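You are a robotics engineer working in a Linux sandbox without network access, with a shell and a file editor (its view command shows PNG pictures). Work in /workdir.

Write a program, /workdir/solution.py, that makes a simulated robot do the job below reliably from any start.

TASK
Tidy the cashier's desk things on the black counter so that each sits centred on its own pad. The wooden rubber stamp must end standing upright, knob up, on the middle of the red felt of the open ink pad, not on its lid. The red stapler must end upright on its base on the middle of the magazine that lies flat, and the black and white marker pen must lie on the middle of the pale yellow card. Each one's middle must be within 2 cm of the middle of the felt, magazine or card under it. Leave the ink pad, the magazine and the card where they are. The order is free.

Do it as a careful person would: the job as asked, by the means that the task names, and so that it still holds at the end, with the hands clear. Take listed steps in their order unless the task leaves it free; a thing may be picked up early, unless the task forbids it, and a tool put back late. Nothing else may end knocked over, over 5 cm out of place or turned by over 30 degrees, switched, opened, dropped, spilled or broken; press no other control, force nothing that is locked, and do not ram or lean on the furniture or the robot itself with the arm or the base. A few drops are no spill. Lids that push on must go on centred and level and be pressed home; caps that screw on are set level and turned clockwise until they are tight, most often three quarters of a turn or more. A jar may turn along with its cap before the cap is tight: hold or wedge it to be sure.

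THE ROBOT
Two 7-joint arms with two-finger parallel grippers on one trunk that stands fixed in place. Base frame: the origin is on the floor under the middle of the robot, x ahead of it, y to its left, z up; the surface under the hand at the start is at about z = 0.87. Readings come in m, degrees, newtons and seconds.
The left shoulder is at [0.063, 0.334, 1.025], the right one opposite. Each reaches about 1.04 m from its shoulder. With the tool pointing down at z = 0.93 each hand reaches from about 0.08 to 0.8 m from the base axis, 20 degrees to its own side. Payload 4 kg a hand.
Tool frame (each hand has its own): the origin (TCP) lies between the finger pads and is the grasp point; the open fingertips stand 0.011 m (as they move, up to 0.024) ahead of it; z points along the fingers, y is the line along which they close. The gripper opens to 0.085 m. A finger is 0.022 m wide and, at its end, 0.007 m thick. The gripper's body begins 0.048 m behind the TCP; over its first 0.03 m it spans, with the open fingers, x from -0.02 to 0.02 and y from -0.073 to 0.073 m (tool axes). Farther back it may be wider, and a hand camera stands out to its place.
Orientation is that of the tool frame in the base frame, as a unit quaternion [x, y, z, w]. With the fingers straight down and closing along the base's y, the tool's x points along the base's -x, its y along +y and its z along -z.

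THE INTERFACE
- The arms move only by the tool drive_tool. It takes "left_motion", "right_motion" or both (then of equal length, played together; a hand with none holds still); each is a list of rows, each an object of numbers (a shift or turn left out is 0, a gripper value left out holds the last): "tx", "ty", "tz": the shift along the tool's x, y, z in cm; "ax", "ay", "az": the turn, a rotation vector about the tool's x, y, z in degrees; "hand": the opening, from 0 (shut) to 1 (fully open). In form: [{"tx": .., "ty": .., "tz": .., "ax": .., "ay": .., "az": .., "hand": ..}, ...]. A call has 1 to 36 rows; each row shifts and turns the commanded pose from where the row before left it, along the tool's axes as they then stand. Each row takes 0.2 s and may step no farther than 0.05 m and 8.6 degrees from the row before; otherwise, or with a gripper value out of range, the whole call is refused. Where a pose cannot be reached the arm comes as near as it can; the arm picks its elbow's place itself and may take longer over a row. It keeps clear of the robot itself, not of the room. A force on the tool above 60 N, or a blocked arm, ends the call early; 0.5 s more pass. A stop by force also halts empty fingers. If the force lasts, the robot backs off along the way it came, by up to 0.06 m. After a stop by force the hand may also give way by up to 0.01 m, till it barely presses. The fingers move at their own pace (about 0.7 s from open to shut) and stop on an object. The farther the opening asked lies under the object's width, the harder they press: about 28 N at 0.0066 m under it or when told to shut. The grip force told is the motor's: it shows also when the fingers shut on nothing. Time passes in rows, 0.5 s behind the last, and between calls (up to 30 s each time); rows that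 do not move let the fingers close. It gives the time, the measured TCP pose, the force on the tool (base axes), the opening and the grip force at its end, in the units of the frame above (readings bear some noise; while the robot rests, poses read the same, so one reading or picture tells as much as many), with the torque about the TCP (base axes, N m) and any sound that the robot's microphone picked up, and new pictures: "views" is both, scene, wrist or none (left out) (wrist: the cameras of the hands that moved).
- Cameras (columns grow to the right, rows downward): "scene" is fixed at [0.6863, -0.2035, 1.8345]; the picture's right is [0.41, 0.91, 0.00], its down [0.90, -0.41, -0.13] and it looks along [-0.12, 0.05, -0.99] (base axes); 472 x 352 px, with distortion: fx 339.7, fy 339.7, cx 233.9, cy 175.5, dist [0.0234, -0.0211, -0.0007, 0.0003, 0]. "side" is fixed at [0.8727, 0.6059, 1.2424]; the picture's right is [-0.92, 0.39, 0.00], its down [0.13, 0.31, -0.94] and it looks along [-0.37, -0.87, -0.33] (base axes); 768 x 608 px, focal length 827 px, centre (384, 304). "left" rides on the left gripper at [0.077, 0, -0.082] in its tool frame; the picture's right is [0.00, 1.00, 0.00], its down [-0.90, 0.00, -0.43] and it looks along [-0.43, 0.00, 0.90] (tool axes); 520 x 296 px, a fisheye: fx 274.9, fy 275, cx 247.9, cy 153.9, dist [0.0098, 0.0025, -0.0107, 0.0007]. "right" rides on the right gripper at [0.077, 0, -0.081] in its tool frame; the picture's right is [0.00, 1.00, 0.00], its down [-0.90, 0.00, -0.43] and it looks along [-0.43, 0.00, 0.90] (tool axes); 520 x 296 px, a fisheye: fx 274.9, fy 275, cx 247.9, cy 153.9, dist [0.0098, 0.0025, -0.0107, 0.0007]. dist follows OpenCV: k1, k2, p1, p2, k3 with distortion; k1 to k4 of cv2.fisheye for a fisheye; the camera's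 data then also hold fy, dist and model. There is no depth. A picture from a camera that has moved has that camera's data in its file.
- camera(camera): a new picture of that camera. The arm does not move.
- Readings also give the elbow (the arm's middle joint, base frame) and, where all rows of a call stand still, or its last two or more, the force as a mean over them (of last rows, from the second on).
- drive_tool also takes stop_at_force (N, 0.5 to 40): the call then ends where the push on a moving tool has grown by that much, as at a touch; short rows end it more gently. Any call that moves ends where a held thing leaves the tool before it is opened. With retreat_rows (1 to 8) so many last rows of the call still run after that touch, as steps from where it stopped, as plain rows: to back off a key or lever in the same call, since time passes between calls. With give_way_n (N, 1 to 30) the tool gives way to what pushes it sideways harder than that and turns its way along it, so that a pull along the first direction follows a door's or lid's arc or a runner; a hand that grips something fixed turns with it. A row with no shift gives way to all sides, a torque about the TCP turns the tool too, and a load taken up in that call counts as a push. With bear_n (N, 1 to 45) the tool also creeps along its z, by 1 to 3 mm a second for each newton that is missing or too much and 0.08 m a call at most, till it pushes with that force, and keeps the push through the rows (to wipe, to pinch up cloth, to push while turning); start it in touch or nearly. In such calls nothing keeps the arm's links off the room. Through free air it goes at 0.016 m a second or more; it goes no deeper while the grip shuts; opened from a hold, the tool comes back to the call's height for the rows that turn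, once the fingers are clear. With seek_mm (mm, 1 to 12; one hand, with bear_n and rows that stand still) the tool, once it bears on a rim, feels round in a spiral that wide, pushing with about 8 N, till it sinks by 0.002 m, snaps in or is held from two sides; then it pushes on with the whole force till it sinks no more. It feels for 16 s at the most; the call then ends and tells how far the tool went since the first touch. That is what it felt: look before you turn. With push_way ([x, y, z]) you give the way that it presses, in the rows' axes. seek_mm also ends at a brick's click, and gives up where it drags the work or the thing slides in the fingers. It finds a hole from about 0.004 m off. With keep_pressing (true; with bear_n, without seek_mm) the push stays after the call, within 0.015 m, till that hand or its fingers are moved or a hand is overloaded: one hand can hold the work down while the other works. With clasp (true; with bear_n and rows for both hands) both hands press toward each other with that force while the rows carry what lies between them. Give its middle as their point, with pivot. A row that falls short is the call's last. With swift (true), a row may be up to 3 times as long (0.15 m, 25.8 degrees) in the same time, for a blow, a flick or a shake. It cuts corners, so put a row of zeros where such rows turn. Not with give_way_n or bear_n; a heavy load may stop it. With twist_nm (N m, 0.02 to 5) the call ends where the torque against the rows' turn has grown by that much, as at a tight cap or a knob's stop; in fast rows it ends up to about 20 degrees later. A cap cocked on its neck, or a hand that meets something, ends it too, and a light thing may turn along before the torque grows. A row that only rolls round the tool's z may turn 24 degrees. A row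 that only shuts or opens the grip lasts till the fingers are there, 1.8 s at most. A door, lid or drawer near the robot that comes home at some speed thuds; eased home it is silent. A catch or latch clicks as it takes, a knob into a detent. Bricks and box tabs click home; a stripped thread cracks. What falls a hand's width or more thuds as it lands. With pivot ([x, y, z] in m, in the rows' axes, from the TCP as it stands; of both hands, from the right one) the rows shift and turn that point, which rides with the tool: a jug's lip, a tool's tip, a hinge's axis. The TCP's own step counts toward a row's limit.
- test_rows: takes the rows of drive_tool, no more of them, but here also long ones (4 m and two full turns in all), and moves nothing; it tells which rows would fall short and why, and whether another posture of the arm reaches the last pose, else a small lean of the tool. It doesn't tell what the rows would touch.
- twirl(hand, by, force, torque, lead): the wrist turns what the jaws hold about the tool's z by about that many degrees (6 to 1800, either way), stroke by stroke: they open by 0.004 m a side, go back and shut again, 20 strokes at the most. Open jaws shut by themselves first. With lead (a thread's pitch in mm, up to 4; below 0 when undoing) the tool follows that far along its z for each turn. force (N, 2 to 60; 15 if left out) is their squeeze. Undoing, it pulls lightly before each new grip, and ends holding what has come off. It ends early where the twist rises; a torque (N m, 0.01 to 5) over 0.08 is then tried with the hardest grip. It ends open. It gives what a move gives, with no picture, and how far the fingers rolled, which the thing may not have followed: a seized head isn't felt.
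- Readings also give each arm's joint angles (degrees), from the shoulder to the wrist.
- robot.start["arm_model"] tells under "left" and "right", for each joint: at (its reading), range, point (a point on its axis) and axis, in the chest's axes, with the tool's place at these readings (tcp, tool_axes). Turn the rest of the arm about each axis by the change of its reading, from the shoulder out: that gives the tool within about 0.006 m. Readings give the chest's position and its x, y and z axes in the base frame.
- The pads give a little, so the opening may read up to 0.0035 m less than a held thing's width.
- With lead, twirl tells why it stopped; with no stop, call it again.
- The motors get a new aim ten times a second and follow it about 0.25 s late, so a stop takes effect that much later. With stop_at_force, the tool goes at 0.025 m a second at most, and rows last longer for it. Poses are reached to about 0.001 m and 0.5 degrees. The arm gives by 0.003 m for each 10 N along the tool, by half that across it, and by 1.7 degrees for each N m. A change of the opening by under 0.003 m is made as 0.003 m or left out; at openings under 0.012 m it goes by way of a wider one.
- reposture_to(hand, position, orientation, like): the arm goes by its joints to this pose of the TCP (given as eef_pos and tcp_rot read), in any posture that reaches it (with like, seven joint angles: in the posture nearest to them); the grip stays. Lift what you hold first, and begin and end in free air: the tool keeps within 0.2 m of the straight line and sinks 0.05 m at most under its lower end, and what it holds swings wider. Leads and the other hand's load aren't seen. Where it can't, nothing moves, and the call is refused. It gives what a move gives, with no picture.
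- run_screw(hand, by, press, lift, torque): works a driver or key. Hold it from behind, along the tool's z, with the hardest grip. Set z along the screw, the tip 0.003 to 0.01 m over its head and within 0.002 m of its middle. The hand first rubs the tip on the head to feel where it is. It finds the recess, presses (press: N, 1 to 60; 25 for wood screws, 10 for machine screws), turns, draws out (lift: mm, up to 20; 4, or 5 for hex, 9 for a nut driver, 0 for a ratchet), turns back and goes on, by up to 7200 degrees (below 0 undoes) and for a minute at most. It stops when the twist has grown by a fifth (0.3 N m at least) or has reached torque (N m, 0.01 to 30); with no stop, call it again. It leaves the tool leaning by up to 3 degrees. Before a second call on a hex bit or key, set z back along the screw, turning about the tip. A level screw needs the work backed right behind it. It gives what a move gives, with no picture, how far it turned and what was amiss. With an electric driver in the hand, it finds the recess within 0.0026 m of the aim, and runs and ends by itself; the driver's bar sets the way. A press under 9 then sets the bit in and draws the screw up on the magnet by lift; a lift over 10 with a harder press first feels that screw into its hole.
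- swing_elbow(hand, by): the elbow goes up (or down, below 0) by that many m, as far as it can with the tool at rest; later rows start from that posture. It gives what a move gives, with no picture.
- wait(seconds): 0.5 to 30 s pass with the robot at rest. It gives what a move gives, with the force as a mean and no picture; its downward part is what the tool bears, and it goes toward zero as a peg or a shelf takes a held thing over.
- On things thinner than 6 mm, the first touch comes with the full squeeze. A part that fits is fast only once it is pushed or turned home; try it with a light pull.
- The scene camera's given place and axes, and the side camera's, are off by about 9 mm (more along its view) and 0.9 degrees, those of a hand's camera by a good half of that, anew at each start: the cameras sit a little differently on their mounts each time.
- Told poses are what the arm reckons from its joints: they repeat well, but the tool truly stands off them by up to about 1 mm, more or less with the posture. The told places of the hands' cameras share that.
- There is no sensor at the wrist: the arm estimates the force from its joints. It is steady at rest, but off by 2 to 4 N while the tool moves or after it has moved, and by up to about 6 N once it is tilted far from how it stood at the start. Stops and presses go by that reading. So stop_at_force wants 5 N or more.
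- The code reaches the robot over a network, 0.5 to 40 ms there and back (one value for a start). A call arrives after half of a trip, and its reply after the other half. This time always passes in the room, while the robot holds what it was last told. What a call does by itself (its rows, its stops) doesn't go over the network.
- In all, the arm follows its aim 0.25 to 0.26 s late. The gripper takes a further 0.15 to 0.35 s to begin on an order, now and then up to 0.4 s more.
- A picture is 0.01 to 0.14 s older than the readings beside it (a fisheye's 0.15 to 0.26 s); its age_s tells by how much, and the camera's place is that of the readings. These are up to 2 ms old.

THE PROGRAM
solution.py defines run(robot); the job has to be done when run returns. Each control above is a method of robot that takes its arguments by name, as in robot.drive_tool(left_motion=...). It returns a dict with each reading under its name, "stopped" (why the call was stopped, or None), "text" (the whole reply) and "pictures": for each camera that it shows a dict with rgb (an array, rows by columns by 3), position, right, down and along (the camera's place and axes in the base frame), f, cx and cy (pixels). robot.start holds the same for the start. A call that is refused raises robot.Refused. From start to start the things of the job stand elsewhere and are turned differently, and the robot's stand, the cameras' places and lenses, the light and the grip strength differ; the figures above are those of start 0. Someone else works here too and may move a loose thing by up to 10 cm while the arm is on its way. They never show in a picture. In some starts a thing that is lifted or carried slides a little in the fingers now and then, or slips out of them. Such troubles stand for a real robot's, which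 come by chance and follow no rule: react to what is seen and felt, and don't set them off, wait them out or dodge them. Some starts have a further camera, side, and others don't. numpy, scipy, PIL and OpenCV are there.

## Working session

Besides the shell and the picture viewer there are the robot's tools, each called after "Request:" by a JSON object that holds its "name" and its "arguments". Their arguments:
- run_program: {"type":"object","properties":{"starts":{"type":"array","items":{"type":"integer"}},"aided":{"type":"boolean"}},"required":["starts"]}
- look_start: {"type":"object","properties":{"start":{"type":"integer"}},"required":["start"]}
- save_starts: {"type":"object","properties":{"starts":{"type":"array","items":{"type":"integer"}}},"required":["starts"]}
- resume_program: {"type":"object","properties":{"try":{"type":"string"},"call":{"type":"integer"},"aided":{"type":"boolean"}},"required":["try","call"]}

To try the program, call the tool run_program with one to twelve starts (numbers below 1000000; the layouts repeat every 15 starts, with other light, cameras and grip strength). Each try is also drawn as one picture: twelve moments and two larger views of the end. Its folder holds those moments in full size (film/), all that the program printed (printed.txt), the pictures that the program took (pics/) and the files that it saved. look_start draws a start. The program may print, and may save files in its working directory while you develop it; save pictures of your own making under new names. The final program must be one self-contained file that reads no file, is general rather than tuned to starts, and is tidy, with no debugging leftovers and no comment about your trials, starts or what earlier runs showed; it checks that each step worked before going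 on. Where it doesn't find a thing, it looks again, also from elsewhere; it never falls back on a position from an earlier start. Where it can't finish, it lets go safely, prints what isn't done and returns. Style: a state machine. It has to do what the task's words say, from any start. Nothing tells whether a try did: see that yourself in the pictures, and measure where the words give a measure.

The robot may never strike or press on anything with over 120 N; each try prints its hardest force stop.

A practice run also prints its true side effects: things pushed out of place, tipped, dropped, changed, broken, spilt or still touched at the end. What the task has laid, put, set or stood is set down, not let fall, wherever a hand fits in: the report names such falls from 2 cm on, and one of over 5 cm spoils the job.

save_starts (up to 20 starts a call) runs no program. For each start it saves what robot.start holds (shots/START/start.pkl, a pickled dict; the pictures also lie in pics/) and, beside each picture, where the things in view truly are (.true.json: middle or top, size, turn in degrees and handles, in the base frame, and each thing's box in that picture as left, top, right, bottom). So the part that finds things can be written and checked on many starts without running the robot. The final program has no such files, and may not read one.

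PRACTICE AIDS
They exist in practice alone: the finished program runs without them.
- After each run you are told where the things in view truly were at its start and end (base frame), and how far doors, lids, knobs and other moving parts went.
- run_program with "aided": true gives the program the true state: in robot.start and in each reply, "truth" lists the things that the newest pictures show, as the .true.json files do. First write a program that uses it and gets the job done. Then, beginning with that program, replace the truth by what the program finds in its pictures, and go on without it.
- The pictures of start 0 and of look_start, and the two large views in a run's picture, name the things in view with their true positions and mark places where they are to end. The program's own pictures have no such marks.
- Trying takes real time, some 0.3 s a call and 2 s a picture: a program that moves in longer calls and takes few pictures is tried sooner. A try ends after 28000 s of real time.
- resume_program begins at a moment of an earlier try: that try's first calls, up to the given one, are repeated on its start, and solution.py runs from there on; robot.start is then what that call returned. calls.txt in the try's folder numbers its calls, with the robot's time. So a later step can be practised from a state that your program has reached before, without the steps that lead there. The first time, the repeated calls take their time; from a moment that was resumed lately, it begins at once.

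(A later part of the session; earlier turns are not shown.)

```bash
cd /workdir && cat src/1_models.py; cat build.sh; cat ed.py
```

```text
"""Put the stamp on the ink pad's felt, the stapler on the magazine and the marker on the card.

The cameras are calibrated against each other on the print that lies on the counter. Things are
found by fitting the outlines of simple solid models to colour maps. A state machine moves one
thing at a time, looks again before each grip and each setting down, and measures the result.

Lengths are in metres and angles in degrees. A frame is a 4 x 4 matrix; a pose of the tool is
[x, y, z, heading, pitch, roll], where the heading is the side on which the hand's camera sits.
"""
import functools
import itertools
from dataclasses import dataclass
from enum import Enum, auto

import cv2
import numpy as np
from scipy import ndimage, optimize, stats
from scipy.spatial.transform import Rotation

COUNTER_Z = 0.87
FULL_GAP = 0.085
SIDE = {"right": -1, "left": 1}
OTHER = {"right": "left", "left": "right"}


class Setback(Exception):
    """A step did not work out."""


# ---------------------------------------------------------------------------------- geometry

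def frame(x=0.0, y=0.0, z=0.0, yaw=0.0, pitch=0.0, roll=0.0):
    """Frames from a shift and turns about z, y and x; the arguments may be arrays."""
    values = np.stack(np.broadcast_arrays(x, y, z, yaw, pitch, roll), axis=-1)
    rows = values.reshape(-1, 6)
    frames = np.tile(np.eye(4), (len(rows), 1, 1))
    frames[:, :3, 3] = rows[:, :3]
    frames[:, :3, :3] = Rotation.from_euler("ZYX", rows[:, 3:], degrees=True).as_matrix()
    return frames.reshape(values.shape[:-1] + (4, 4))


UPRIGHT = frame()
FINGERS_DOWN = frame(roll=180)


def tool_frame(poses):
    return frame(*np.moveaxis(np.asarray(poses, float), -1, 0)) @ FINGERS_DOWN


def carried(frames, points):
    """Points given in a frame (or in each of many), in the frame's parent."""
    return points @ np.swapaxes(frames[..., :3, :3], -1, -2) + frames[..., None, :3, 3]


def inverse(frames):
    return np.linalg.inv(frames)


def length(vectors):
    return np.linalg.norm(vectors, axis=-1)


def angle(cosine):
    return np.degrees(np.arccos(np.clip(cosine, -1, 1)))


def yaw_of(frames):
    return np.degrees(np.arctan2(frames[..., 1, 0], frames[..., 0, 0]))


def tilt_of(frames):
    return angle(frames[..., 2, 2])


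def alike(a, b, shift, turn):
    """Whether frames agree within a distance and an angle."""
    step = inverse(a) @ b
    return (length(step[..., :3, 3]) <= shift) & (angle(np.einsum("...ii", step) / 2 - 1) <= turn)


def combinations(*axes):
    return np.array(list(itertools.product(*axes)), float)


# ---------------------------------------------------------------------------------- the things

def block(half_x, half_y, bottom, top, x=0.0, y=0.0):
    return combinations((x - half_x, x + half_x), (y - half_y, y + half_y), (bottom, top))


def lathed(*profile):
    """Points of a body that is round about z, from (height, radius) pairs."""
    turns = np.linspace(0, 2 * np.pi, 16, endpoint=False)
    return np.array([(r * np.cos(t), r * np.sin(t), z) for z, r in profile for t in turns])


def rod(start, end, radius, height):
    return lathed((start, radius), (end, radius))[:, ::-1] + (0, 0, height)


def lofted(*sections):
    """Points of a body along x with a rounded back, from (x, half width, bottom, top)."""
    return np.array([(x, side * y, z) for x, half, bottom, top in sections for side in (-1, 1)
                     for y, z in ((half, bottom), (half, top - 0.007), (half - 0.006, top))])


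@dataclass(eq=False)
class Thing:
    """A model of a thing, with its origin under its middle and x along its length."""
    name: str
    parts: list                 # (colour or None, points of a convex part); the first is the main
    solids: list                # (corners of a box, radius by which it is padded)
    top: float = 0.0            # a pad's surface
    rests: tuple = (UPRIGHT,)   # the ways in which it can stand or lie
    confusable: tuple = (0,)    # turns under which it looks much the same

    @property
    def colours(self):
        return list(dict.fromkeys(colour for colour, _ in self.parts if colour))

    @property
    def radius(self):
        return max(length(points[:, :2]).max() for _, points in self.parts)

    def rest_of(self, place):
        return max(self.rests, key=lambda rest: rest[2, :3] @ place[2, :3])

    def distance(self, points):
        """From points in the thing's own frame to its solids."""
        gaps = []
        for corners, padding in self.solids:
            outside = np.maximum(corners.min(0) - points, points - corners.max(0))
            gaps.append(length(np.maximum(outside, 0)) - padding)
        return np.min(gaps, axis=0)

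    def spheres(self):
        """Rows of [x, y, z, radius] that fill its solids."""
        return np.vstack([
            combinations(*(np.linspace(low, high, int(np.ceil((high - low) / 0.02)) + 1)
                           for low, high in zip(corners.min(0), corners.max(0))), [padding])
            for corners, padding in self.solids])


MAGAZINE = Thing("magazine", [("printed", block(0.13, 0.0975, 0.001, 0.007))],
                 [(block(0.13, 0.0975, 0, 0.007), 0)], top=0.007)
CARD = Thing("card", [("pale", block(0.0635, 0.038, 0, 0.0004))],
             [(block(0.0635, 0.038, 0, 0.0004), 0)], top=0.0004)
INK_PAD = Thing("ink pad",
                [("red", block(0.05, 0.031, 0.013, 0.014)),
                 (None, block(0.055, 0.036, 0, 0.016)),
                 (None, block(0.055, 0.036, 0, 0.008, y=0.072))],
                [(block(0.055, 0.036, 0, 0.016), 0), (block(0.055, 0.036, 0, 0.01, y=0.072), 0)],
                top=0.014)
STAMP = Thing("stamp",
              [("wood", block(0.03, 0.015, 0.003, 0.018)),
               ("printed", block(0.028, 0.013, 0, 0.003)),
               *(("printed", block(0.027, 0, 0.004, 0.017, y=y)) for y in (-0.015, 0.015)),
               ("wood", lathed((0.018, 0.0085), (0.038, 0.008))),
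               ("wood", lathed((0.038, 0.008), (0.058, 0.0157), (0.067, 0.0145), (0.074, 0.008),
                               (0.078, 0.002)))],
              [(block(0.031, 0.016, 0, 0.02), 0), (block(0, 0, 0.02, 0.05), 0.009),
               (block(0, 0, 0.06, 0.063), 0.015)],
              confusable=(0, 90, 180, 270),
              rests=(UPRIGHT, frame(y=0.03, z=0.016, roll=90), frame(x=-0.03, z=0.036, pitch=110)))
STAPLER = Thing("stapler",
                [("red", lofted((-0.068, 0.01, 0.047, 0.055), (-0.062, 0.0165, 0.047, 0.059),
                                (-0.015, 0.018, 0.041, 0.059), (0.066, 0.0165, 0.032, 0.044),
                                (0.07, 0.014, 0.032, 0.042))),
                 (None, block(0.075, 0.019, 0, 0.008)),
                 (None, block(0.065, 0.013, 0.008, 0.035))],
                [(block(0.075, 0.019, 0, 0.04), 0), (block(0.05, 0.018, 0.04, 0.058, x=-0.017), 0)],
                confusable=(0, 180),
                rests=(UPRIGHT, frame(y=0.04, z=0.019, roll=90), frame(y=-0.04, z=0.019, roll=-90)))
MARKER = Thing("marker",
               [("pale", rod(-0.058, 0.022, 0.0078, 0.0115)),
                ("black", rod(0.022, 0.0675, 0.009, 0.01)),
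                (None, rod(-0.0675, 0.022, 0.0085, 0.009))],
               [(block(0.06, 0, 0.009, 0.009), 0.009)], confusable=(0, 180))

PADS = (MAGAZINE, INK_PAD, CARD)
PAD_OF = {STAMP: INK_PAD, STAPLER: MAGAZINE, MARKER: CARD}


# ---------------------------------------------------------------------------------- the robot

def fingertip(gap):
    """How far the fingertips stand ahead of the TCP."""
    return np.interp(gap, (0.017, 0.034, 0.051, 0.068, 0.085), (0.024, 0.023, 0.0205, 0.0168, 0.011))


@functools.lru_cache
def hand_spheres(gap):
    """Rows of [x, y, z, radius] in the tool's frame that fill the hand and its wrist."""
    tip, half = fingertip(gap), gap / 2
    finger = [combinations((-0.007, 0, 0.007), [half + 0.0045],
                           tip - np.linspace(0.0045, 0.036, 6), [0.0045])]
    for x in (-0.008, 0.008):
        knuckle = (x, half + 0.016, tip - 0.051, 0.012)
        finger.append(np.linspace(knuckle, (x, 0.048 + 0.15 * gap, -0.066, 0.012), 4))
        finger.append(np.linspace((x, half + 0.008, tip - 0.046, 0.011), (x, 0.012, -0.06, 0.012), 4))
    finger = np.vstack(finger)
    body = [(0, 0, -0.068, 0.02), (0, 0, -0.105, 0.042), (-0.04, 0, -0.105, 0.022),
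            (0.055, 0, -0.11, 0.015), (0.082, 0, -0.093, 0.024)]
    return np.vstack([finger, finger * (1, -1, 1, 1), body,
                      combinations([0.055], (-0.03, 0, 0.03), [-0.15], [0.025]),
                      combinations([0], [0], np.linspace(-0.14, -0.31, 6), [0.05])])


def moved_spheres(frames, spheres):
    return np.column_stack([carried(frames, spheres[:, :3]), spheres[:, 3]])


def steps_along(path, step, turn):
    """Poses along a path of poses, which ease out of and into each corner."""
    poses = [path[0]]
    for start, end in zip(path, path[1:]):
        count = max(length((end - start)[:3]) / step, np.abs(end - start)[3:].sum() / turn)
        if count > 0.01:
            pace = np.r_[0.4, np.ones(int(np.ceil(max(count - 0.8, 0)))), 0.4]
            poses.extend(start + np.outer(np.cumsum(pace) / pace.sum(), end - start))
    return np.array(poses)


class Arm:
    """What one arm can reach with its elbow up."""

    def __init__(self, hand, start):
        model = start["arm_model"][hand]
        points = np.array(model["point"] + [model["tcp"]])[[1, 3, 5, 7]]
        self.hand = hand
        self.shoulder = start["chest position"] + points[0] @ start["chest axes"]
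        self.upper_arm, self.forearm, self.wrist_to_tcp = length(np.diff(points, axis=0))
        self.parked = np.array([0.32, SIDE[hand] * 0.36, COUNTER_Z + 0.34, 0, 0, 0])

    def posture(self, frames):
        """The wrist's place from the shoulder, and the angles of the three wrist joints."""
        across, along = frames[..., :3, :2], frames[..., :3, 2]
        wrist = frames[..., :3, 3] - self.wrist_to_tcp * along - self.shoulder
        span = length(wrist)
        droop = angle((span ** 2 + self.forearm ** 2 - self.upper_arm ** 2) / (2 * span * self.forearm))
        forearm = frame(yaw=np.degrees(np.arctan2(wrist[..., 1], wrist[..., 0])),
                        pitch=angle(wrist[..., 2] / span) - 90 + droop)[..., :3, :3]
        ahead, left, up = np.moveaxis(np.einsum("...ij,...i->...j", forearm, along), -1, 0)
        x, y = np.moveaxis(np.einsum("...ij,...i->...j", across, forearm[..., 0]), -1, 0)
        return wrist, np.degrees(np.arctan2(left, -up)), angle(ahead), np.degrees(np.arctan2(y, x))

    def sag(self, tool, elbow):
        """How far the elbow is below the highest place that it can take with this tool frame."""
        wrist, elbow = self.posture(tool)[0], elbow - self.shoulder
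        axis = wrist / length(wrist)
        spoke = elbow - (elbow @ axis) * axis
        return length(spoke) * length(axis[:2]) - spoke[2]

    def margins(self, frames):
        """How far inside each of the arm's limits frames are: 1 is ample and below 0 is outside."""
        wrist, twist, bend, spin = self.posture(frames)
        span = length(wrist)
        links = [frames[..., :2, 3]] + [(self.shoulder + s * wrist)[..., :2] for s in (0.6, 0.8, 1)]
        from_other_hand = length(np.array(links) - self.parked[:2] * (1, -1)).min(axis=0)
        return np.array([(0.718 - span) / 0.03, (span - 0.3) / 0.05,
                         (length(wrist[..., :2]) - 0.2) / 0.05, (from_other_hand - 0.2) / 0.05,
                         (100 - np.abs(twist)) / 20, (bend - 22) / 15, (111 - bend) / 8,
                         (158 - np.abs(spin)) / 25])

    def strain(self, frames):
        """0 for easy frames, more near the arm's limits and infinite beyond them."""
        margins = self.margins(frames)
        return np.where(margins.min(axis=0) < 0, np.inf, (np.maximum(1 - margins, 0) ** 2).sum(axis=0))

    def pose(self, frames, spin=None):
        """Tool frames as poses, with the heading that the last joint's range allows."""
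        wrist, _, _, own_spin = self.posture(frames)
        middle = np.degrees(np.arctan2(wrist[..., 1], wrist[..., 0]))
        middle = middle + (own_spin if spin is None else spin)
        upright = frames @ FINGERS_DOWN
        angles = [(yaw_of(upright) - middle + 180) % 360 - 180 + middle,
                  angle(upright[..., 2, 0]) - 90,
                  np.degrees(np.arctan2(upright[..., 2, 1], upright[..., 2, 2]))]
        return np.concatenate([frames[..., :3, 3], np.stack(angles, axis=-1)], axis=-1)


class Driver:
    """Moves the robot and keeps its latest readings."""

    ROW_TIME = 0.2
    ROW_TURN = 7.0
    ROWS_PER_CALL = 36
    MOST_SAG = 0.06
    SETTLING_ROWS = [{"tx": 0.0}] * 3

    def __init__(self, robot):
        self.robot = robot
        self.reading = robot.start
        self.arms = {hand: Arm(hand, robot.start) for hand in SIDE}
        self.mounts = {camera: np.eye(4) for camera in ("scene", *SIDE)}

    def frame(self, hand):
        tool = frame(*self.reading[f"{hand}_eef_pos"])
        tool[:3, :3] = Rotation.from_quat(self.reading[f"{hand}_tcp_rot"]).as_matrix()
        return tool

    def pose(self, hand):
        spin = -SIDE[hand] * self.reading[f"{hand}_joint angles"][6]
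        return self.arms[hand].pose(self.frame(hand), spin)

    def gap(self, hand):
        return self.reading[f"{hand}_finger_gap"]

    def is_shut(self, hand):
        return self.reading[f"{hand}_grip_force"] > 3 or self.gap(hand) < 0.005

    def spheres(self):
        """Both arms and hands as they stand."""
        spheres = []
        for hand, arm in self.arms.items():
            tool = self.frame(hand)
            joints = [arm.shoulder - (0, 0, 0.25), arm.shoulder, self.reading[f"{hand}_elbow"],
                      tool[:3, 3] - arm.wrist_to_tcp * tool[:3, 2]]
            spheres += [np.linspace([*a, 0.055], [*b, 0.055], 12) for a, b in zip(joints, joints[1:])]
            spheres.append(moved_spheres(tool, hand_spheres(self.gap(hand))))
        return np.vstack(spheres)

    def play(self, hand, rows, **options):
        """Run rows, and tell why they were stopped, if they were."""
        self.reading = self.robot.drive_tool(**{f"{hand}_motion": rows}, **options)
        return self.reading["stopped"]

    def follow(self, hand, path, speed, **options):
        """Go through poses with the elbow kept up, and tell why the tool was stopped, if it was."""
        frames = tool_frame(steps_along([self.pose(hand), *path], speed * self.ROW_TIME, self.ROW_TURN))
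        # The elbow follows a tool that leans far, so it is seen to more often then.
        per_call = 4 if angle(-frames[:, 2, 2]).max() > 45 else self.ROWS_PER_CALL
        for first in range(0, len(frames) - 1, per_call):
            aims, rows = frames[first:first + per_call + 1], []
            for step in inverse(aims[:-1]) @ aims[1:]:
                values = np.r_[100 * step[:3, 3], Rotation.from_matrix(step[:3, :3]).as_rotvec(degrees=True)]
                rows.append(dict(zip(("tx", "ty", "tz", "ax", "ay", "az"), values.tolist())))
            stopped = self.play(hand, rows, **options)
            if stopped:
                return stopped.strip()
            sag = self.arms[hand].sag(self.frame(hand), self.reading[f"{hand}_elbow"])
            if sag > self.MOST_SAG:
                self.reading = self.robot.swing_elbow(hand=hand, by=float(sag))
        return None

    def move(self, hand, path, speed=0.2, **options):
        """Go through poses, and make sure that the last one is reached."""
        if path is None:
            raise Setback(f"there is no clear way for the {hand} hand")
        stopped = self.follow(hand, path, speed, **options)
        if stopped or not alike(self.frame(hand), tool_frame(path[-1]), 0.008, 4):
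            raise Setback(stopped or f"the {hand} hand fell short of its aim")

    def settle(self, hand, **options):
        self.play(hand, self.SETTLING_ROWS, **options)

    def set_gap(self, hand, gap):
        self.play(hand, [{"hand": min(gap / FULL_GAP, 1.0)}] + self.SETTLING_ROWS)

    def untwist(self, hand, pose):
        """Go by the joints to a pose high in the air, in the arm's plain posture."""
        tool = tool_frame(pose)
        self.reading = self.robot.reposture_to(
            hand=hand, position=tool[:3, 3].tolist(), like=[0, 10, 0, 70, 0, 100, 0],
            orientation=Rotation.from_matrix(tool[:3, :3]).as_quat().tolist())

    def look(self, hand):
        """Views of the scene camera and this hand's camera, once the arm has come to rest."""
        self.settle(hand, views="both")
        robot = self.spheres()
        return [View(name, self.reading["pictures"][name], self.mounts[name], robot) for name in ("scene", hand)]


#!/bin/bash
# build.sh [dev [hook.py]] : core.py = src/*.py ; solution.py = core (+ harness)
cd /workdir; cat src/*.py > core.py; cp core.py solution.py
if [ "$1" = dev ]; then cat dev.py $2 >> solution.py; fi
python3 -c "import solution"
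def sub(f,a,b):
    s=open(f).read();assert s.count(a)==1,(f,s.count(a),a[:70]);open(f,'w').write(s.replace(a,b))
M,V,P,J='src/1_models.py','src/2_vision.py','src/3_plan.py','src/4_job.py'
def cut(f,a,b,new=''):
    s=open(f).read();i=s.index(a);j=s.index(b,i);open(f,'w').write(s[:i]+new+s[j:])
```

```bash
cd /workdir && cat src/2_vision.py
```

```text
# ---------------------------------------------------------------------------------- pictures

def ramp(values, low, high):
    return np.clip((values - low) / (high - low), 0, 1)


def disc(radius):
    size = 2 * max(int(round(radius)), 1) + 1
    return cv2.getStructuringElement(cv2.MORPH_ELLIPSE, (size, size))


def fill(canvas, outline, value=1):
    cv2.fillPoly(canvas, [np.round(outline * 16).astype(np.int32)], value, cv2.LINE_8, 4)


class Grid:
    """Cells over the part of the counter's plane that the arms can work on."""

    def __init__(self, cell):
        self.cell = cell
        self.corner = np.array([0.2, -0.85])
        self.xy = self.corner + cell * np.moveaxis(np.indices((int(0.85 / cell), int(1.3 / cell))), 0, -1)

    def points(self, z):
        return np.dstack([self.xy, np.full(self.xy.shape[:2], z)])

    def read(self, values, points):
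        cells = np.round((points[..., :2] - self.corner) / self.cell).astype(int)
        cells = np.clip(cells, 0, np.array(values.shape) - 1)
        return values[cells[..., 0], cells[..., 1]]


GRID = Grid(0.004)
EIGHTHS = np.arange(8)[:, None] / 8      # straight edges are drawn in pieces, as lenses bend them


class View:
    """One picture with its camera, its colour maps and the pixels that the robot leaves free."""

    def __init__(self, camera, picture, correction, robot):
        self.camera = camera
        self.rgb = np.ascontiguousarray(picture["rgb"])
        self.robot = robot
        self.fisheye = picture.get("model") == "fisheye"
        self.focal = np.array([picture["f"], picture.get("fy", picture["f"])])
        self.centre = np.array([picture["cx"], picture["cy"]])
        self.distortion = np.array(picture.get("dist", np.zeros(5)), float)
        self.told = frame(*picture["position"])
        self.told[:3, :3] = np.column_stack([picture["right"], picture["down"], picture["along"]])
        self.mount(correction)
        self.maps = self.colour_maps()

    def mount(self, correction):
        """Place the camera, and mark what the robot hides from it."""
        self.frame = self.told @ correction
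        self.to_camera = inverse(self.frame)
        self.seen = np.ones(self.rgb.shape[:2], np.uint8)
        centres = carried(self.to_camera, self.robot[:, :3])
        ranges = length(centres)
        radii = self.robot[:, 3] + 0.002 + 0.01 * ranges
        ahead = (ranges > radii) & (centres[:, 2] > 0.2 * ranges)
        sizes = self.focal[0] * np.arcsin(radii[ahead] / ranges[ahead])
        if not self.fisheye:
            sizes *= (ranges / centres[:, 2])[ahead] ** 1.5
        for pixel, size in zip(self.project(self.robot[ahead, :3]), sizes):
            cv2.circle(self.seen, np.round(pixel).astype(int).tolist(), int(size) + 1, 0, -1)

    def project(self, points):
        local = carried(self.to_camera, points)
        aside = np.hypot(local[..., :1], local[..., 1:2]) + 1e-9
        bearing, k = np.arctan2(aside, local[..., 2:]), self.distortion
        if self.fisheye:
            radius, terms = bearing, [*k[::-1], 1]
        else:
            radius, terms = np.tan(np.minimum(bearing, 1.4)), [k[4], k[1], k[0], 1]
        radius = radius * np.polyval(terms, np.minimum(radius, 1.25) ** 2)
        return local[..., :2] * radius / aside * self.focal + self.centre

    def scale(self, point):
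        """Pixels per metre at a point."""
        return self.focal[0] / length(point - self.frame[:3, 3])

    def from_above(self, image, points):
        return cv2.remap(image, self.project(points).astype(np.float32), None, cv2.INTER_LINEAR)

    def colour_maps(self):
        """How well each pixel fits each colour (0 to 1), judged against the counter's grey."""
        rgb = cv2.GaussianBlur(self.rgb.astype(np.float32), (0, 0), 0.7) + 1
        light = rgb.mean(axis=2)
        dull = (np.ptp(rgb, axis=2) < 0.35 * light) & (light < 160) & (self.seen > 0)
        x, y = np.moveaxis(GRID.xy, -1, 0)
        middle = (np.abs(x - 0.6) < 0.26) & (np.abs(y + 0.15) < 0.38)
        middle &= self.from_above(dull.astype(np.float32), GRID.points(COUNTER_Z)) > 0.99
        samples = self.from_above(rgb, GRID.points(COUNTER_Z))[middle]
        grey = np.median(samples if len(samples) > 50 else rgb.reshape(-1, 3), axis=0)
        rgb /= grey
        hue, saturation, _ = cv2.split(cv2.cvtColor(rgb, cv2.COLOR_RGB2HSV))
        light = rgb.mean(axis=2)
        plain = ((saturation < 0.15) & (np.abs(light - 1.05) < 0.35) & dull).astype(np.float32)
        level = (cv2.blur(light * plain, (91, 91)) + 0.02) / (cv2.blur(plain, (91, 91)) + 0.02)
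        rgb /= level[..., None]
        light, chroma = light / level, np.ptp(rgb, axis=2)

        def hued(middle_hue, spread):
            return ramp(np.abs((hue - middle_hue + 180) % 360 - 180), spread + 3, spread - 3)

        def closed(image, radius=0.002):
            """The same without lettering or glints."""
            size = radius * self.focal[0] / max(self.frame[2, 3] - COUNTER_Z, 0.1)
            return cv2.morphologyEx(image, cv2.MORPH_CLOSE, disc(size))

        blue = hued(215, 15) * ramp(chroma, 0.3, 0.6) * ramp(saturation, 0.35, 0.5)
        printed = closed(np.maximum(ramp(light, 1.4, 2.0), ramp(chroma, 0.2, 0.5) * (1 - hued(215, 30))) * (1 - blue))
        darker_than_around = ramp(light / closed(np.minimum(light, 1.15), 0.011), 0.9, 0.75)
        return {"red": hued(2, 11) * ramp(chroma, 0.25, 0.75) * ramp(saturation, 0.2, 0.35),
                "wood": hued(29, 10) * ramp(chroma, 0.15, 0.45) * ramp(saturation, 0.2, 0.35),
                "pale": closed(ramp(rgb.min(axis=2), 1.25, 2.0)),
                "black": (1 - printed) * (0.35 + 0.65 * closed(darker_than_around, 0.007)),
                "printed": printed, "blue": blue}

    def outlines(self, thing, place):
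        """(colour, outline in pixels) for each part of a thing, the farthest first."""
        eye, rims = self.frame[:3, 3], []
        parts = sorted(((colour, carried(place, points) - eye) for colour, points in thing.parts),
                       key=lambda part: -length(part[1].mean(axis=0)))
        for _, rays in parts:
            shadow = np.float32(rays[:, :2] / np.maximum(-rays[:, 2:], 0.002))
            corners = rays[cv2.convexHull(shadow, returnPoints=False)]
            sides = np.concatenate([corners[1:], corners[:1]]) - corners
            rims.append((eye + corners + sides * EIGHTHS).reshape(-1, 3))
        pixels = np.split(self.project(np.vstack(rims)), np.cumsum([len(rim) for rim in rims]))
        return [(colour, np.float32(outline)) for (colour, _), outline in zip(parts, pixels)]

    def silhouettes(self, places, margin=0.003):
        """The pixels that these things cover, grown (or shrunk) by a margin."""
        covered = np.zeros_like(self.seen)
        for thing, place in places.items():
            border = int(np.clip(2 * abs(margin) * self.scale(place[:3, 3]), 2, 40))
            for _, outline in self.outlines(thing, place):
                fill(covered, outline)
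                cv2.polylines(covered, [np.round(outline).astype(np.int32)], True, int(margin > 0), border)
        return covered


def calibrate(views, height_at):
    """Corrections of the cameras' mounts that make all views agree on the counter's features."""
    grid, sift = Grid(0.00125), cv2.SIFT_create()
    cells, features = grid.points(COUNTER_Z), []
    for view in views:
        usable = cv2.erode(view.from_above(view.seen, cells), disc(6))
        keys, descriptors = sift.detectAndCompute(view.from_above(view.rgb, cells), usable)
        xy = grid.corner + grid.cell * np.reshape([key.pt[::-1] for key in keys], (-1, 2))
        points = np.column_stack([xy, np.full(len(xy), COUNTER_Z)])
        flat = np.isfinite(height_at(points))
        if flat.sum() > 10:
            features.append((view, points[flat], carried(view.to_camera, points[flat]), descriptors[flat]))
    pairs = []
    for (a, points_a, rays_a, keys_a), (b, points_b, rays_b, keys_b) in itertools.combinations(features, 2):
        matches = [(best.queryIdx, best.trainIdx)
                   for best, second in cv2.BFMatcher().knnMatch(keys_a, keys_b, k=2)
                   if best.distance < 0.75 * second.distance
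                   and length(points_a[best.queryIdx] - points_b[best.trainIdx]) < 0.07]
        if len(matches) > 5:
            in_a, in_b = np.transpose(matches)
            pairs.append((a, rays_a[in_a], b, rays_b[in_b], height_at(points_b[in_b])))
    if not pairs:
        return {}
    spread = np.array([0.004, 0.004, 0.005, 0.4, 0.4, 0.4])
    cameras = {"scene": 2 * spread, "left": spread, "right": spread}

    def corrections(values):
        return {camera: frame(*(row * cameras[camera])) for camera, row in zip(cameras, values.reshape(-1, 6))}

    def on_surface(camera, rays, heights):
        rays = rays @ camera[:3, :3].T
        return camera[:2, 3] + rays[:, :2] * ((heights - camera[2, 3]) / rays[:, 2])[:, None]

    def residuals(values):
        mounts = corrections(values)
        misses = np.vstack([on_surface(a.told @ mounts[a.camera], rays_a, heights)
                            - on_surface(b.told @ mounts[b.camera], rays_b, heights)
                            for a, rays_a, b, rays_b, heights in pairs]) / 0.001
        return np.r_[(misses / (1 + length(misses)[:, None] ** 2) ** 0.4).ravel(), 2 * values]

    return corrections(optimize.least_squares(residuals, np.zeros(6 * len(cameras))).x)


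class Evidence:
    """What one view can tell of one thing, given where the other things are."""

    def __init__(self, thing, view, others):
        def covered(things, margin):
            return view.silhouettes({other: others[other] for other in things if other in others}, margin)

        self.thing, self.view = thing, view
        self.seen = view.seen > covered(PAD_OF, 0.003)
        if thing is INK_PAD:
            self.seen &= cv2.dilate(view.maps["wood"], disc(1)) < 0.5
        # A colour tells nothing on a pad of that colour. Glossy black shows best on paper.
        on_paper, off_ink_pad = covered((CARD, MAGAZINE), -0.003), 1 - covered((INK_PAD,), 0.003)
        worth = {"pale": 1 - covered((CARD, MAGAZINE), 0.003), "red": off_ink_pad,
                 "printed": 1 - covered(PADS, 0.003), "black": 0.4 * off_ink_pad + 2 * on_paper}
        maps = dict(view.maps, black=np.where(on_paper, 1 - view.maps["printed"], view.maps["black"]))
        self.maps = [maps[colour] for colour in thing.colours]
        self.worths = [np.float32(worth.get(colour, 1) * self.seen) for colour in thing.colours]
        self.votes = [(2 * image - 1) * np.where(image > 0.5, worth, self.seen)
                      for image, worth in zip(self.maps, self.worths)]
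        self.unexplained = self.maps[0] * self.worths[0]

    def drawn(self, place, border=0):
        """A window of the picture, the number of the colour expected at each of its pixels,
        and the area that the whole thing would cover."""
        outlines = [(colour, outline) for colour, outline in self.view.outlines(self.thing, place) if colour]
        pixels = np.vstack([outline for _, outline in outlines])
        size = np.array(self.seen.shape[::-1])
        low = np.clip(pixels.min(axis=0).astype(int) - border - 1, 0, size - 1)
        high = np.clip(pixels.max(axis=0).astype(int) + border + 2, low + 1, size)
        labels = np.zeros((high - low)[::-1], np.uint8)
        for colour, outline in outlines:
            fill(labels, outline - low, self.thing.colours.index(colour) + 1)
        area = sum(cv2.contourArea(outline) for _, outline in outlines)
        return np.s_[low[1]:high[1], low[0]:high[0]], labels, max(area, np.count_nonzero(labels), 1)

    def gain(self, place):
        """Pixels of the right colour less pixels of a wrong one."""
        window, labels, _ = self.drawn(place)
        return sum(float(votes[window][labels == number].sum()) for number, votes in enumerate(self.votes, 1))

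    def judge(self, place):
        """How well the thing fits there (1 at best), the share of it that shows, and its scale."""
        scale = min(self.view.scale(place[:3, 3]), 3000)
        window, labels, area = self.drawn(place, int(0.01 * scale) + 2)
        seen = self.seen[window]
        rim = cv2.dilate(labels, disc(0.01 * scale + 1)) > 0
        rim &= seen & (cv2.dilate(labels, disc(0.002 * scale)) == 0)
        quality, shown = 1 - self.unexplained[window][rim].sum() / (rim.sum() + 1), 0.0
        least_area = 0.35 * np.count_nonzero(labels[seen]) + 1      # a sliver of a part counts less
        for number, (image, worth) in enumerate(zip(self.maps, self.worths), 1):
            region = labels == number
            core = seen & (cv2.erode(np.uint8(region), disc(0.001 * scale)) > 0)
            wanted = 1 if number == 1 else 0.88
            quality -= max((wanted - image[window][core]).sum() / max(core.sum(), least_area), 0)
            shown += worth[window][region].sum() / area
        return quality, min(shown, 1), scale


@dataclass
class Fit:
    place: np.ndarray
    quality: float              # 1 at best
    shown: float                # the largest share of the thing that a view shows
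    pixel: float                # the least shift that the views can tell
    gain: float

    @property
    def merit(self):
        """For choosing among fits at one spot."""
        return self.quality + 0.3 * np.log(max(self.gain, 1)) + 0.3 * self.shown


class Finder:
    """Fits one thing's model to some views."""

    def __init__(self, thing, views, others):
        self.thing = thing
        self.evidence = [Evidence(thing, view, others) for view in views]

    def gain(self, place):
        return sum(evidence.gain(place) for evidence in self.evidence)

    def judge(self, place):
        qualities, shown, scales = np.transpose([evidence.judge(place) for evidence in self.evidence])
        weights = shown ** 2 * np.sqrt(scales)
        return Fit(place, qualities @ weights / (weights.sum() + 1e-9), shown.max(),
                   1 / np.max(shown * scales + 1), self.gain(place))

    def refine(self, placed, steps):
        """The best fit among the places placed(*values), with the values starting from 0."""
        steps = np.asarray(steps)
        inertia = 0.003 * max(self.gain(placed(*0 * steps)), 100)
        result = optimize.minimize(
            lambda values: inertia * length(values) - self.gain(placed(*values * steps)),
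            0 * steps, method="Nelder-Mead",
            options={"initial_simplex": np.vstack([0 * steps, np.eye(len(steps))]) - 0.2,
                     "xatol": 0.04, "fatol": np.inf, "maxfev": 60 * len(steps)})
        return self.judge(placed(*result.x * steps))

    def candidates(self, allowed, count=3):
        """Likely (x, y, yaw) of the main part, from matching the thing's plan all over the counter."""
        middle = self.thing.parts[0][1].mean(axis=0)
        points = GRID.points(COUNTER_Z + middle[2])
        layers = 0
        for each in self.evidence:
            images = np.dstack([each.seen, each.seen * each.maps[0], each.unexplained, *each.votes])
            layers += (3 if each.view.fisheye else 1) * each.view.from_above(np.float32(images), points)
        _, main, spill, *maps = cv2.split(layers / np.maximum(layers[..., :1], 1))
        half = int(self.thing.radius / GRID.cell) + 5
        yaws, scores = np.arange(0, 360, 10), []
        for yaw in yaws:
            labels = np.zeros((2 * half + 1, 2 * half + 1), np.uint8)
            for colour, part in sorted(self.thing.parts, key=lambda part: part[1][:, 2].max()):
                if colour:
                    cells = carried(frame(yaw=yaw), part - middle)[:, 1::-1] / GRID.cell + half
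                    fill(labels, cv2.convexHull(np.float32(cells)), self.thing.colours.index(colour) + 1)
            rim = (cv2.dilate(labels, disc(3)) > 0) & (labels == 0)
            score = -2 * cv2.filter2D(spill, -1, rim / rim.sum())
            for number, gains in enumerate(maps, 1):
                score += cv2.filter2D(gains, -1, (labels == number) / np.count_nonzero(labels))
            scores.append(score)
        best, best_yaw = np.where(allowed, np.max(scores, axis=0), -np.inf), yaws[np.argmax(scores, axis=0)]
        best[cv2.blur(main, (9, 9)) < 0.1] = -np.inf
        for _ in range(count):
            cell = np.unravel_index(np.argmax(best), best.shape)
            if best[cell] > -0.6:
                yield (*GRID.xy[cell], best_yaw[cell])
            best[length(GRID.xy - GRID.xy[cell]) < 0.04] = -np.inf


# ---------------------------------------------------------------------------------- the counter

class Desk:
    """What is known of the counter and of the things on it."""

    GOOD_FIT = 0.85
    LEAST_FIT = 0.65
    LEAST_SHOWN = 0.3
    RAIL_HEIGHT = 0.04
    GOODS_HEIGHT = 0.28

    def __init__(self):
        self.places = {}
        self.last_places = {}
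        self.past_near_rail = np.ones(GRID.xy.shape[:2])
        self.before_far_rail = np.ones(GRID.xy.shape[:2])
        self.foreign = np.zeros(GRID.xy.shape[:2], np.uint8)
        self.from_goods = np.ones(GRID.xy.shape[:2])

    @property
    def inside_rails(self):
        return np.minimum(self.past_near_rail, self.before_far_rail)

    def others(self, *things):
        return {other: place for other, place in self.places.items() if other not in things}

    def surface(self, points):
        """The height of what a thing would rest on at these points."""
        heights = np.full(points.shape[:-1], COUNTER_Z)
        for pad in PADS:
            if pad in self.places:
                local = np.abs(carried(inverse(self.places[pad]), points)[..., :2])
                above = (local < pad.solids[0][0].max(axis=0)[:2]).all(axis=-1)
                heights = np.where(above, np.maximum(heights, COUNTER_Z + pad.top), heights)
        return heights

    def flat_surface(self, points):
        """The same, but infinite off the counter and near anything tall."""
        flat = (GRID.read(self.inside_rails, points) > 0.02) & (GRID.read(self.from_goods, points) > 0.03)
        for place in self.others(*PADS).values():
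            flat &= length(points[..., :2] - place[:2, 3]) > 0.06
        return np.where(flat, self.surface(points), np.inf)

    def is_level(self, thing, places):
        """Whether a thing would rest on one surface alone at each of these places."""
        return np.ptp(self.surface(carried(places, thing.spheres()[:, :3])), axis=-1) < 0.002

    def resting(self, thing, x, y, yaw):
        z = self.surface(np.array([[x, y, COUNTER_Z]]))[0] if thing in PAD_OF else COUNTER_Z
        return frame(x, y, z, yaw)

    def find_rails(self, views):
        """Fit a line to the inner edge of the blue rail on each long side of the counter."""
        points = GRID.points(COUNTER_Z + 0.015)
        x, y = np.moveaxis(GRID.xy, -1, 0)
        distances = []
        for outward in (-1, 1):
            edge = []
            for view in views:
                blue = (view.from_above(view.maps["blue"] * view.seen, points) > 0.5)
                reach = np.where(blue & (outward * (x - x.mean()) > 0.15), outward * x, np.inf).min(axis=0)
                edge += [(at, out) for at, out in zip(y[0, ::3], reach[::3]) if np.isfinite(out)]
            if len(edge) < 20:
                raise Setback("the counter's edge is not in view")
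            along, out = np.transpose(edge)
            slope, offset = stats.siegelslopes(out, along)
            distances.append(offset + slope * y - outward * x)
        self.past_near_rail, self.before_far_rail = distances

    def find_goods(self, views, places):
        """Map what stands on the counter apart from the things of the job."""
        points = GRID.points(COUNTER_Z)
        shown, bare = False, False
        for view in views:
            seen = view.from_above(np.float32(view.seen), points) > 0.99
            strange = view.maps["printed"] * (1 - view.silhouettes(places, 0.01))
            shown, bare = shown | seen, bare | seen & (view.from_above(strange, points) < 0.5)
        self.foreign = np.uint8(np.where(shown, ~bare, self.foreign) & (self.inside_rails > 0.015))
        goods = cv2.morphologyEx(cv2.morphologyEx(self.foreign, cv2.MORPH_CLOSE, disc(2)), cv2.MORPH_OPEN, disc(6))
        self.from_goods = ndimage.distance_transform_edt(goods == 0) * GRID.cell

    def fit(self, finder, guess, rest):
        """The best fit near a level frame, for one way to rest."""
        def placed(dx, dy, turn):
            level = guess @ frame(dx, dy, 0, turn)
            return self.resting(finder.thing, *level[:2, 3], yaw_of(level)) @ rest

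        return finder.refine(placed, (0.008, 0.008, 0.4 / finder.thing.radius))

    def track(self, finder, before):
        """The fit near where a thing was; the fit of its old place stands unless it is bettered."""
        thing = finder.thing
        rest = thing.rest_of(before.place)
        fit = self.fit(finder, before.place @ inverse(rest), rest)
        points = thing.parts[0][1]
        shift = length(carried(fit.place, points) - carried(before.place, points)).mean()
        slack = -0.1 if shift < 2 * fit.pixel else 0.03
        if fit.quality + slack < before.quality or fit.shown < self.LEAST_SHOWN or shift > 0.04:
            fit = before
        if thing in (STAPLER, MARKER) and fit.shown > 0.6 and fit.pixel < 0.0025:
            to_middle = frame(*carried(rest, points).mean(axis=0)[:2])
            end_for_end = to_middle @ frame(yaw=180) @ inverse(to_middle)
            turned = self.fit(finder, fit.place @ inverse(rest) @ end_for_end, rest)
            if turned.merit > fit.merit + (0.1 if thing is MARKER else 0.02):
                return turned
        return fit

    def seek(self, finder):
        """Fits anywhere on the counter that are good enough for a new find."""
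        thing = finder.thing
        points = thing.parts[0][1]
        for x, y, yaw in finder.candidates(self.inside_rails > 0):
            for rest in thing.rests:
                to_middle = frame(*carried(rest, points).mean(axis=0)[:2])
                guesses = frame(x, y, 0, yaw + np.array(thing.confusable)) @ inverse(to_middle)
                fit = max((self.fit(finder, guess, rest) for guess in guesses), key=lambda fit: fit.merit)
                among_goods = GRID.read(self.from_goods, carried(fit.place, points)).min() < 0.04
                strayed = not alike(fit.place, self.last_places.get(thing, fit.place), 0.25, 180)
                if fit.shown > 0.5 and fit.quality > (0.88 if among_goods or strayed else 0.72):
                    yield fit

    def locate(self, finder, before):
        """The best fit near where a thing was, or else anywhere; None if there is no good one."""
        best, bar = None, 0
        if before:
            fit = self.track(finder, before)
            if fit.quality > self.LEAST_FIT:
                best, bar = fit, fit.quality + 0.05
        if bar < self.GOOD_FIT:
            for fit in self.seek(finder):
                if fit.quality > bar:
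                    best, bar = fit, fit.quality
                if bar > self.GOOD_FIT:
                    break
        return best

    def with_lid(self, place, views):
        """The ink pad's place, turned so that its lid lies where a lid's black rim shows."""
        rim = np.vstack([np.linspace((x, 0.045, 0.005), (x, 0.1, 0.005), 12) for x in (-0.053, 0.053)]
                        + [np.linspace((-0.05, 0.106, 0.005), (0.05, 0.106, 0.005), 20)])[None]
        options, blackness = (place, place @ frame(yaw=180)), []
        for option in options:
            points = carried(option, rim)
            black, seen = 0.0, 0.0
            for view in views:
                widened = cv2.dilate(view.maps["black"] * view.seen, disc(0.003 * view.scale(place[:3, 3])))
                black += view.from_above(widened * view.seen, points).sum()
                seen += float(view.from_above(view.seen, points).sum())
            blackness.append((black + 3) / (seen + 10))
        return options[int(blackness[1] > blackness[0] + 0.1)]

    def update(self, views, held=None):
        """Take in new views, and return the things that they show.

        Things that the views hide keep their places; held gives the place of one in a hand.
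        """
        held, sighted = held or {}, set()
        self.last_places.update({**self.places, **held})
        for thing in (*PADS, *(thing for thing in PAD_OF if thing not in held)):
            finder = Finder(thing, views, {**self.others(thing), **held})
            before = finder.judge(self.places[thing]) if thing in self.places else None
            if before and before.shown < self.LEAST_SHOWN:
                continue
            fit = self.locate(finder, before)
            self.places.pop(thing, None)
            if fit:
                self.places[thing] = self.with_lid(fit.place, views) if thing is INK_PAD else fit.place
                sighted.add(thing)
        self.find_goods(views, {**self.places, **held})
        return sighted

    def room(self, frames, spheres, without=()):
        """How near spheres that ride on each of some frames come to anything but the counter's top."""
        points, radii = carried(frames, spheres[..., :3]), spheres[..., 3]
        height = points[..., 2] - COUNTER_Z
        gaps = [np.maximum(GRID.read(self.inside_rails, points), height - self.RAIL_HEIGHT),
                GRID.read(self.before_far_rail, points) + 0.05,
                np.maximum(GRID.read(self.from_goods, points) - 0.025, height - self.GOODS_HEIGHT)]
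        gaps += [thing.distance(carried(inverse(place), points))
                 for thing, place in self.others(CARD, MAGAZINE, *without).items()]
        return (np.min(gaps, axis=0) - radii).min(axis=-1)

    def headroom(self, frames, spheres):
        """How high such spheres stay over the surface under them."""
        points = carried(frames, spheres[..., :3])
        return (points[..., 2] - spheres[..., 3] - self.surface(points)).min(axis=-1)

    def miss(self, thing):
        """How far an upright thing's middle is from its pad's; infinite if it is not so seen."""
        pad = PAD_OF[thing]
        if thing not in self.places or pad not in self.places or tilt_of(self.places[thing]) > 10:
            return np.inf
        return length(self.places[thing][:2, 3] - self.places[pad][:2, 3])
```

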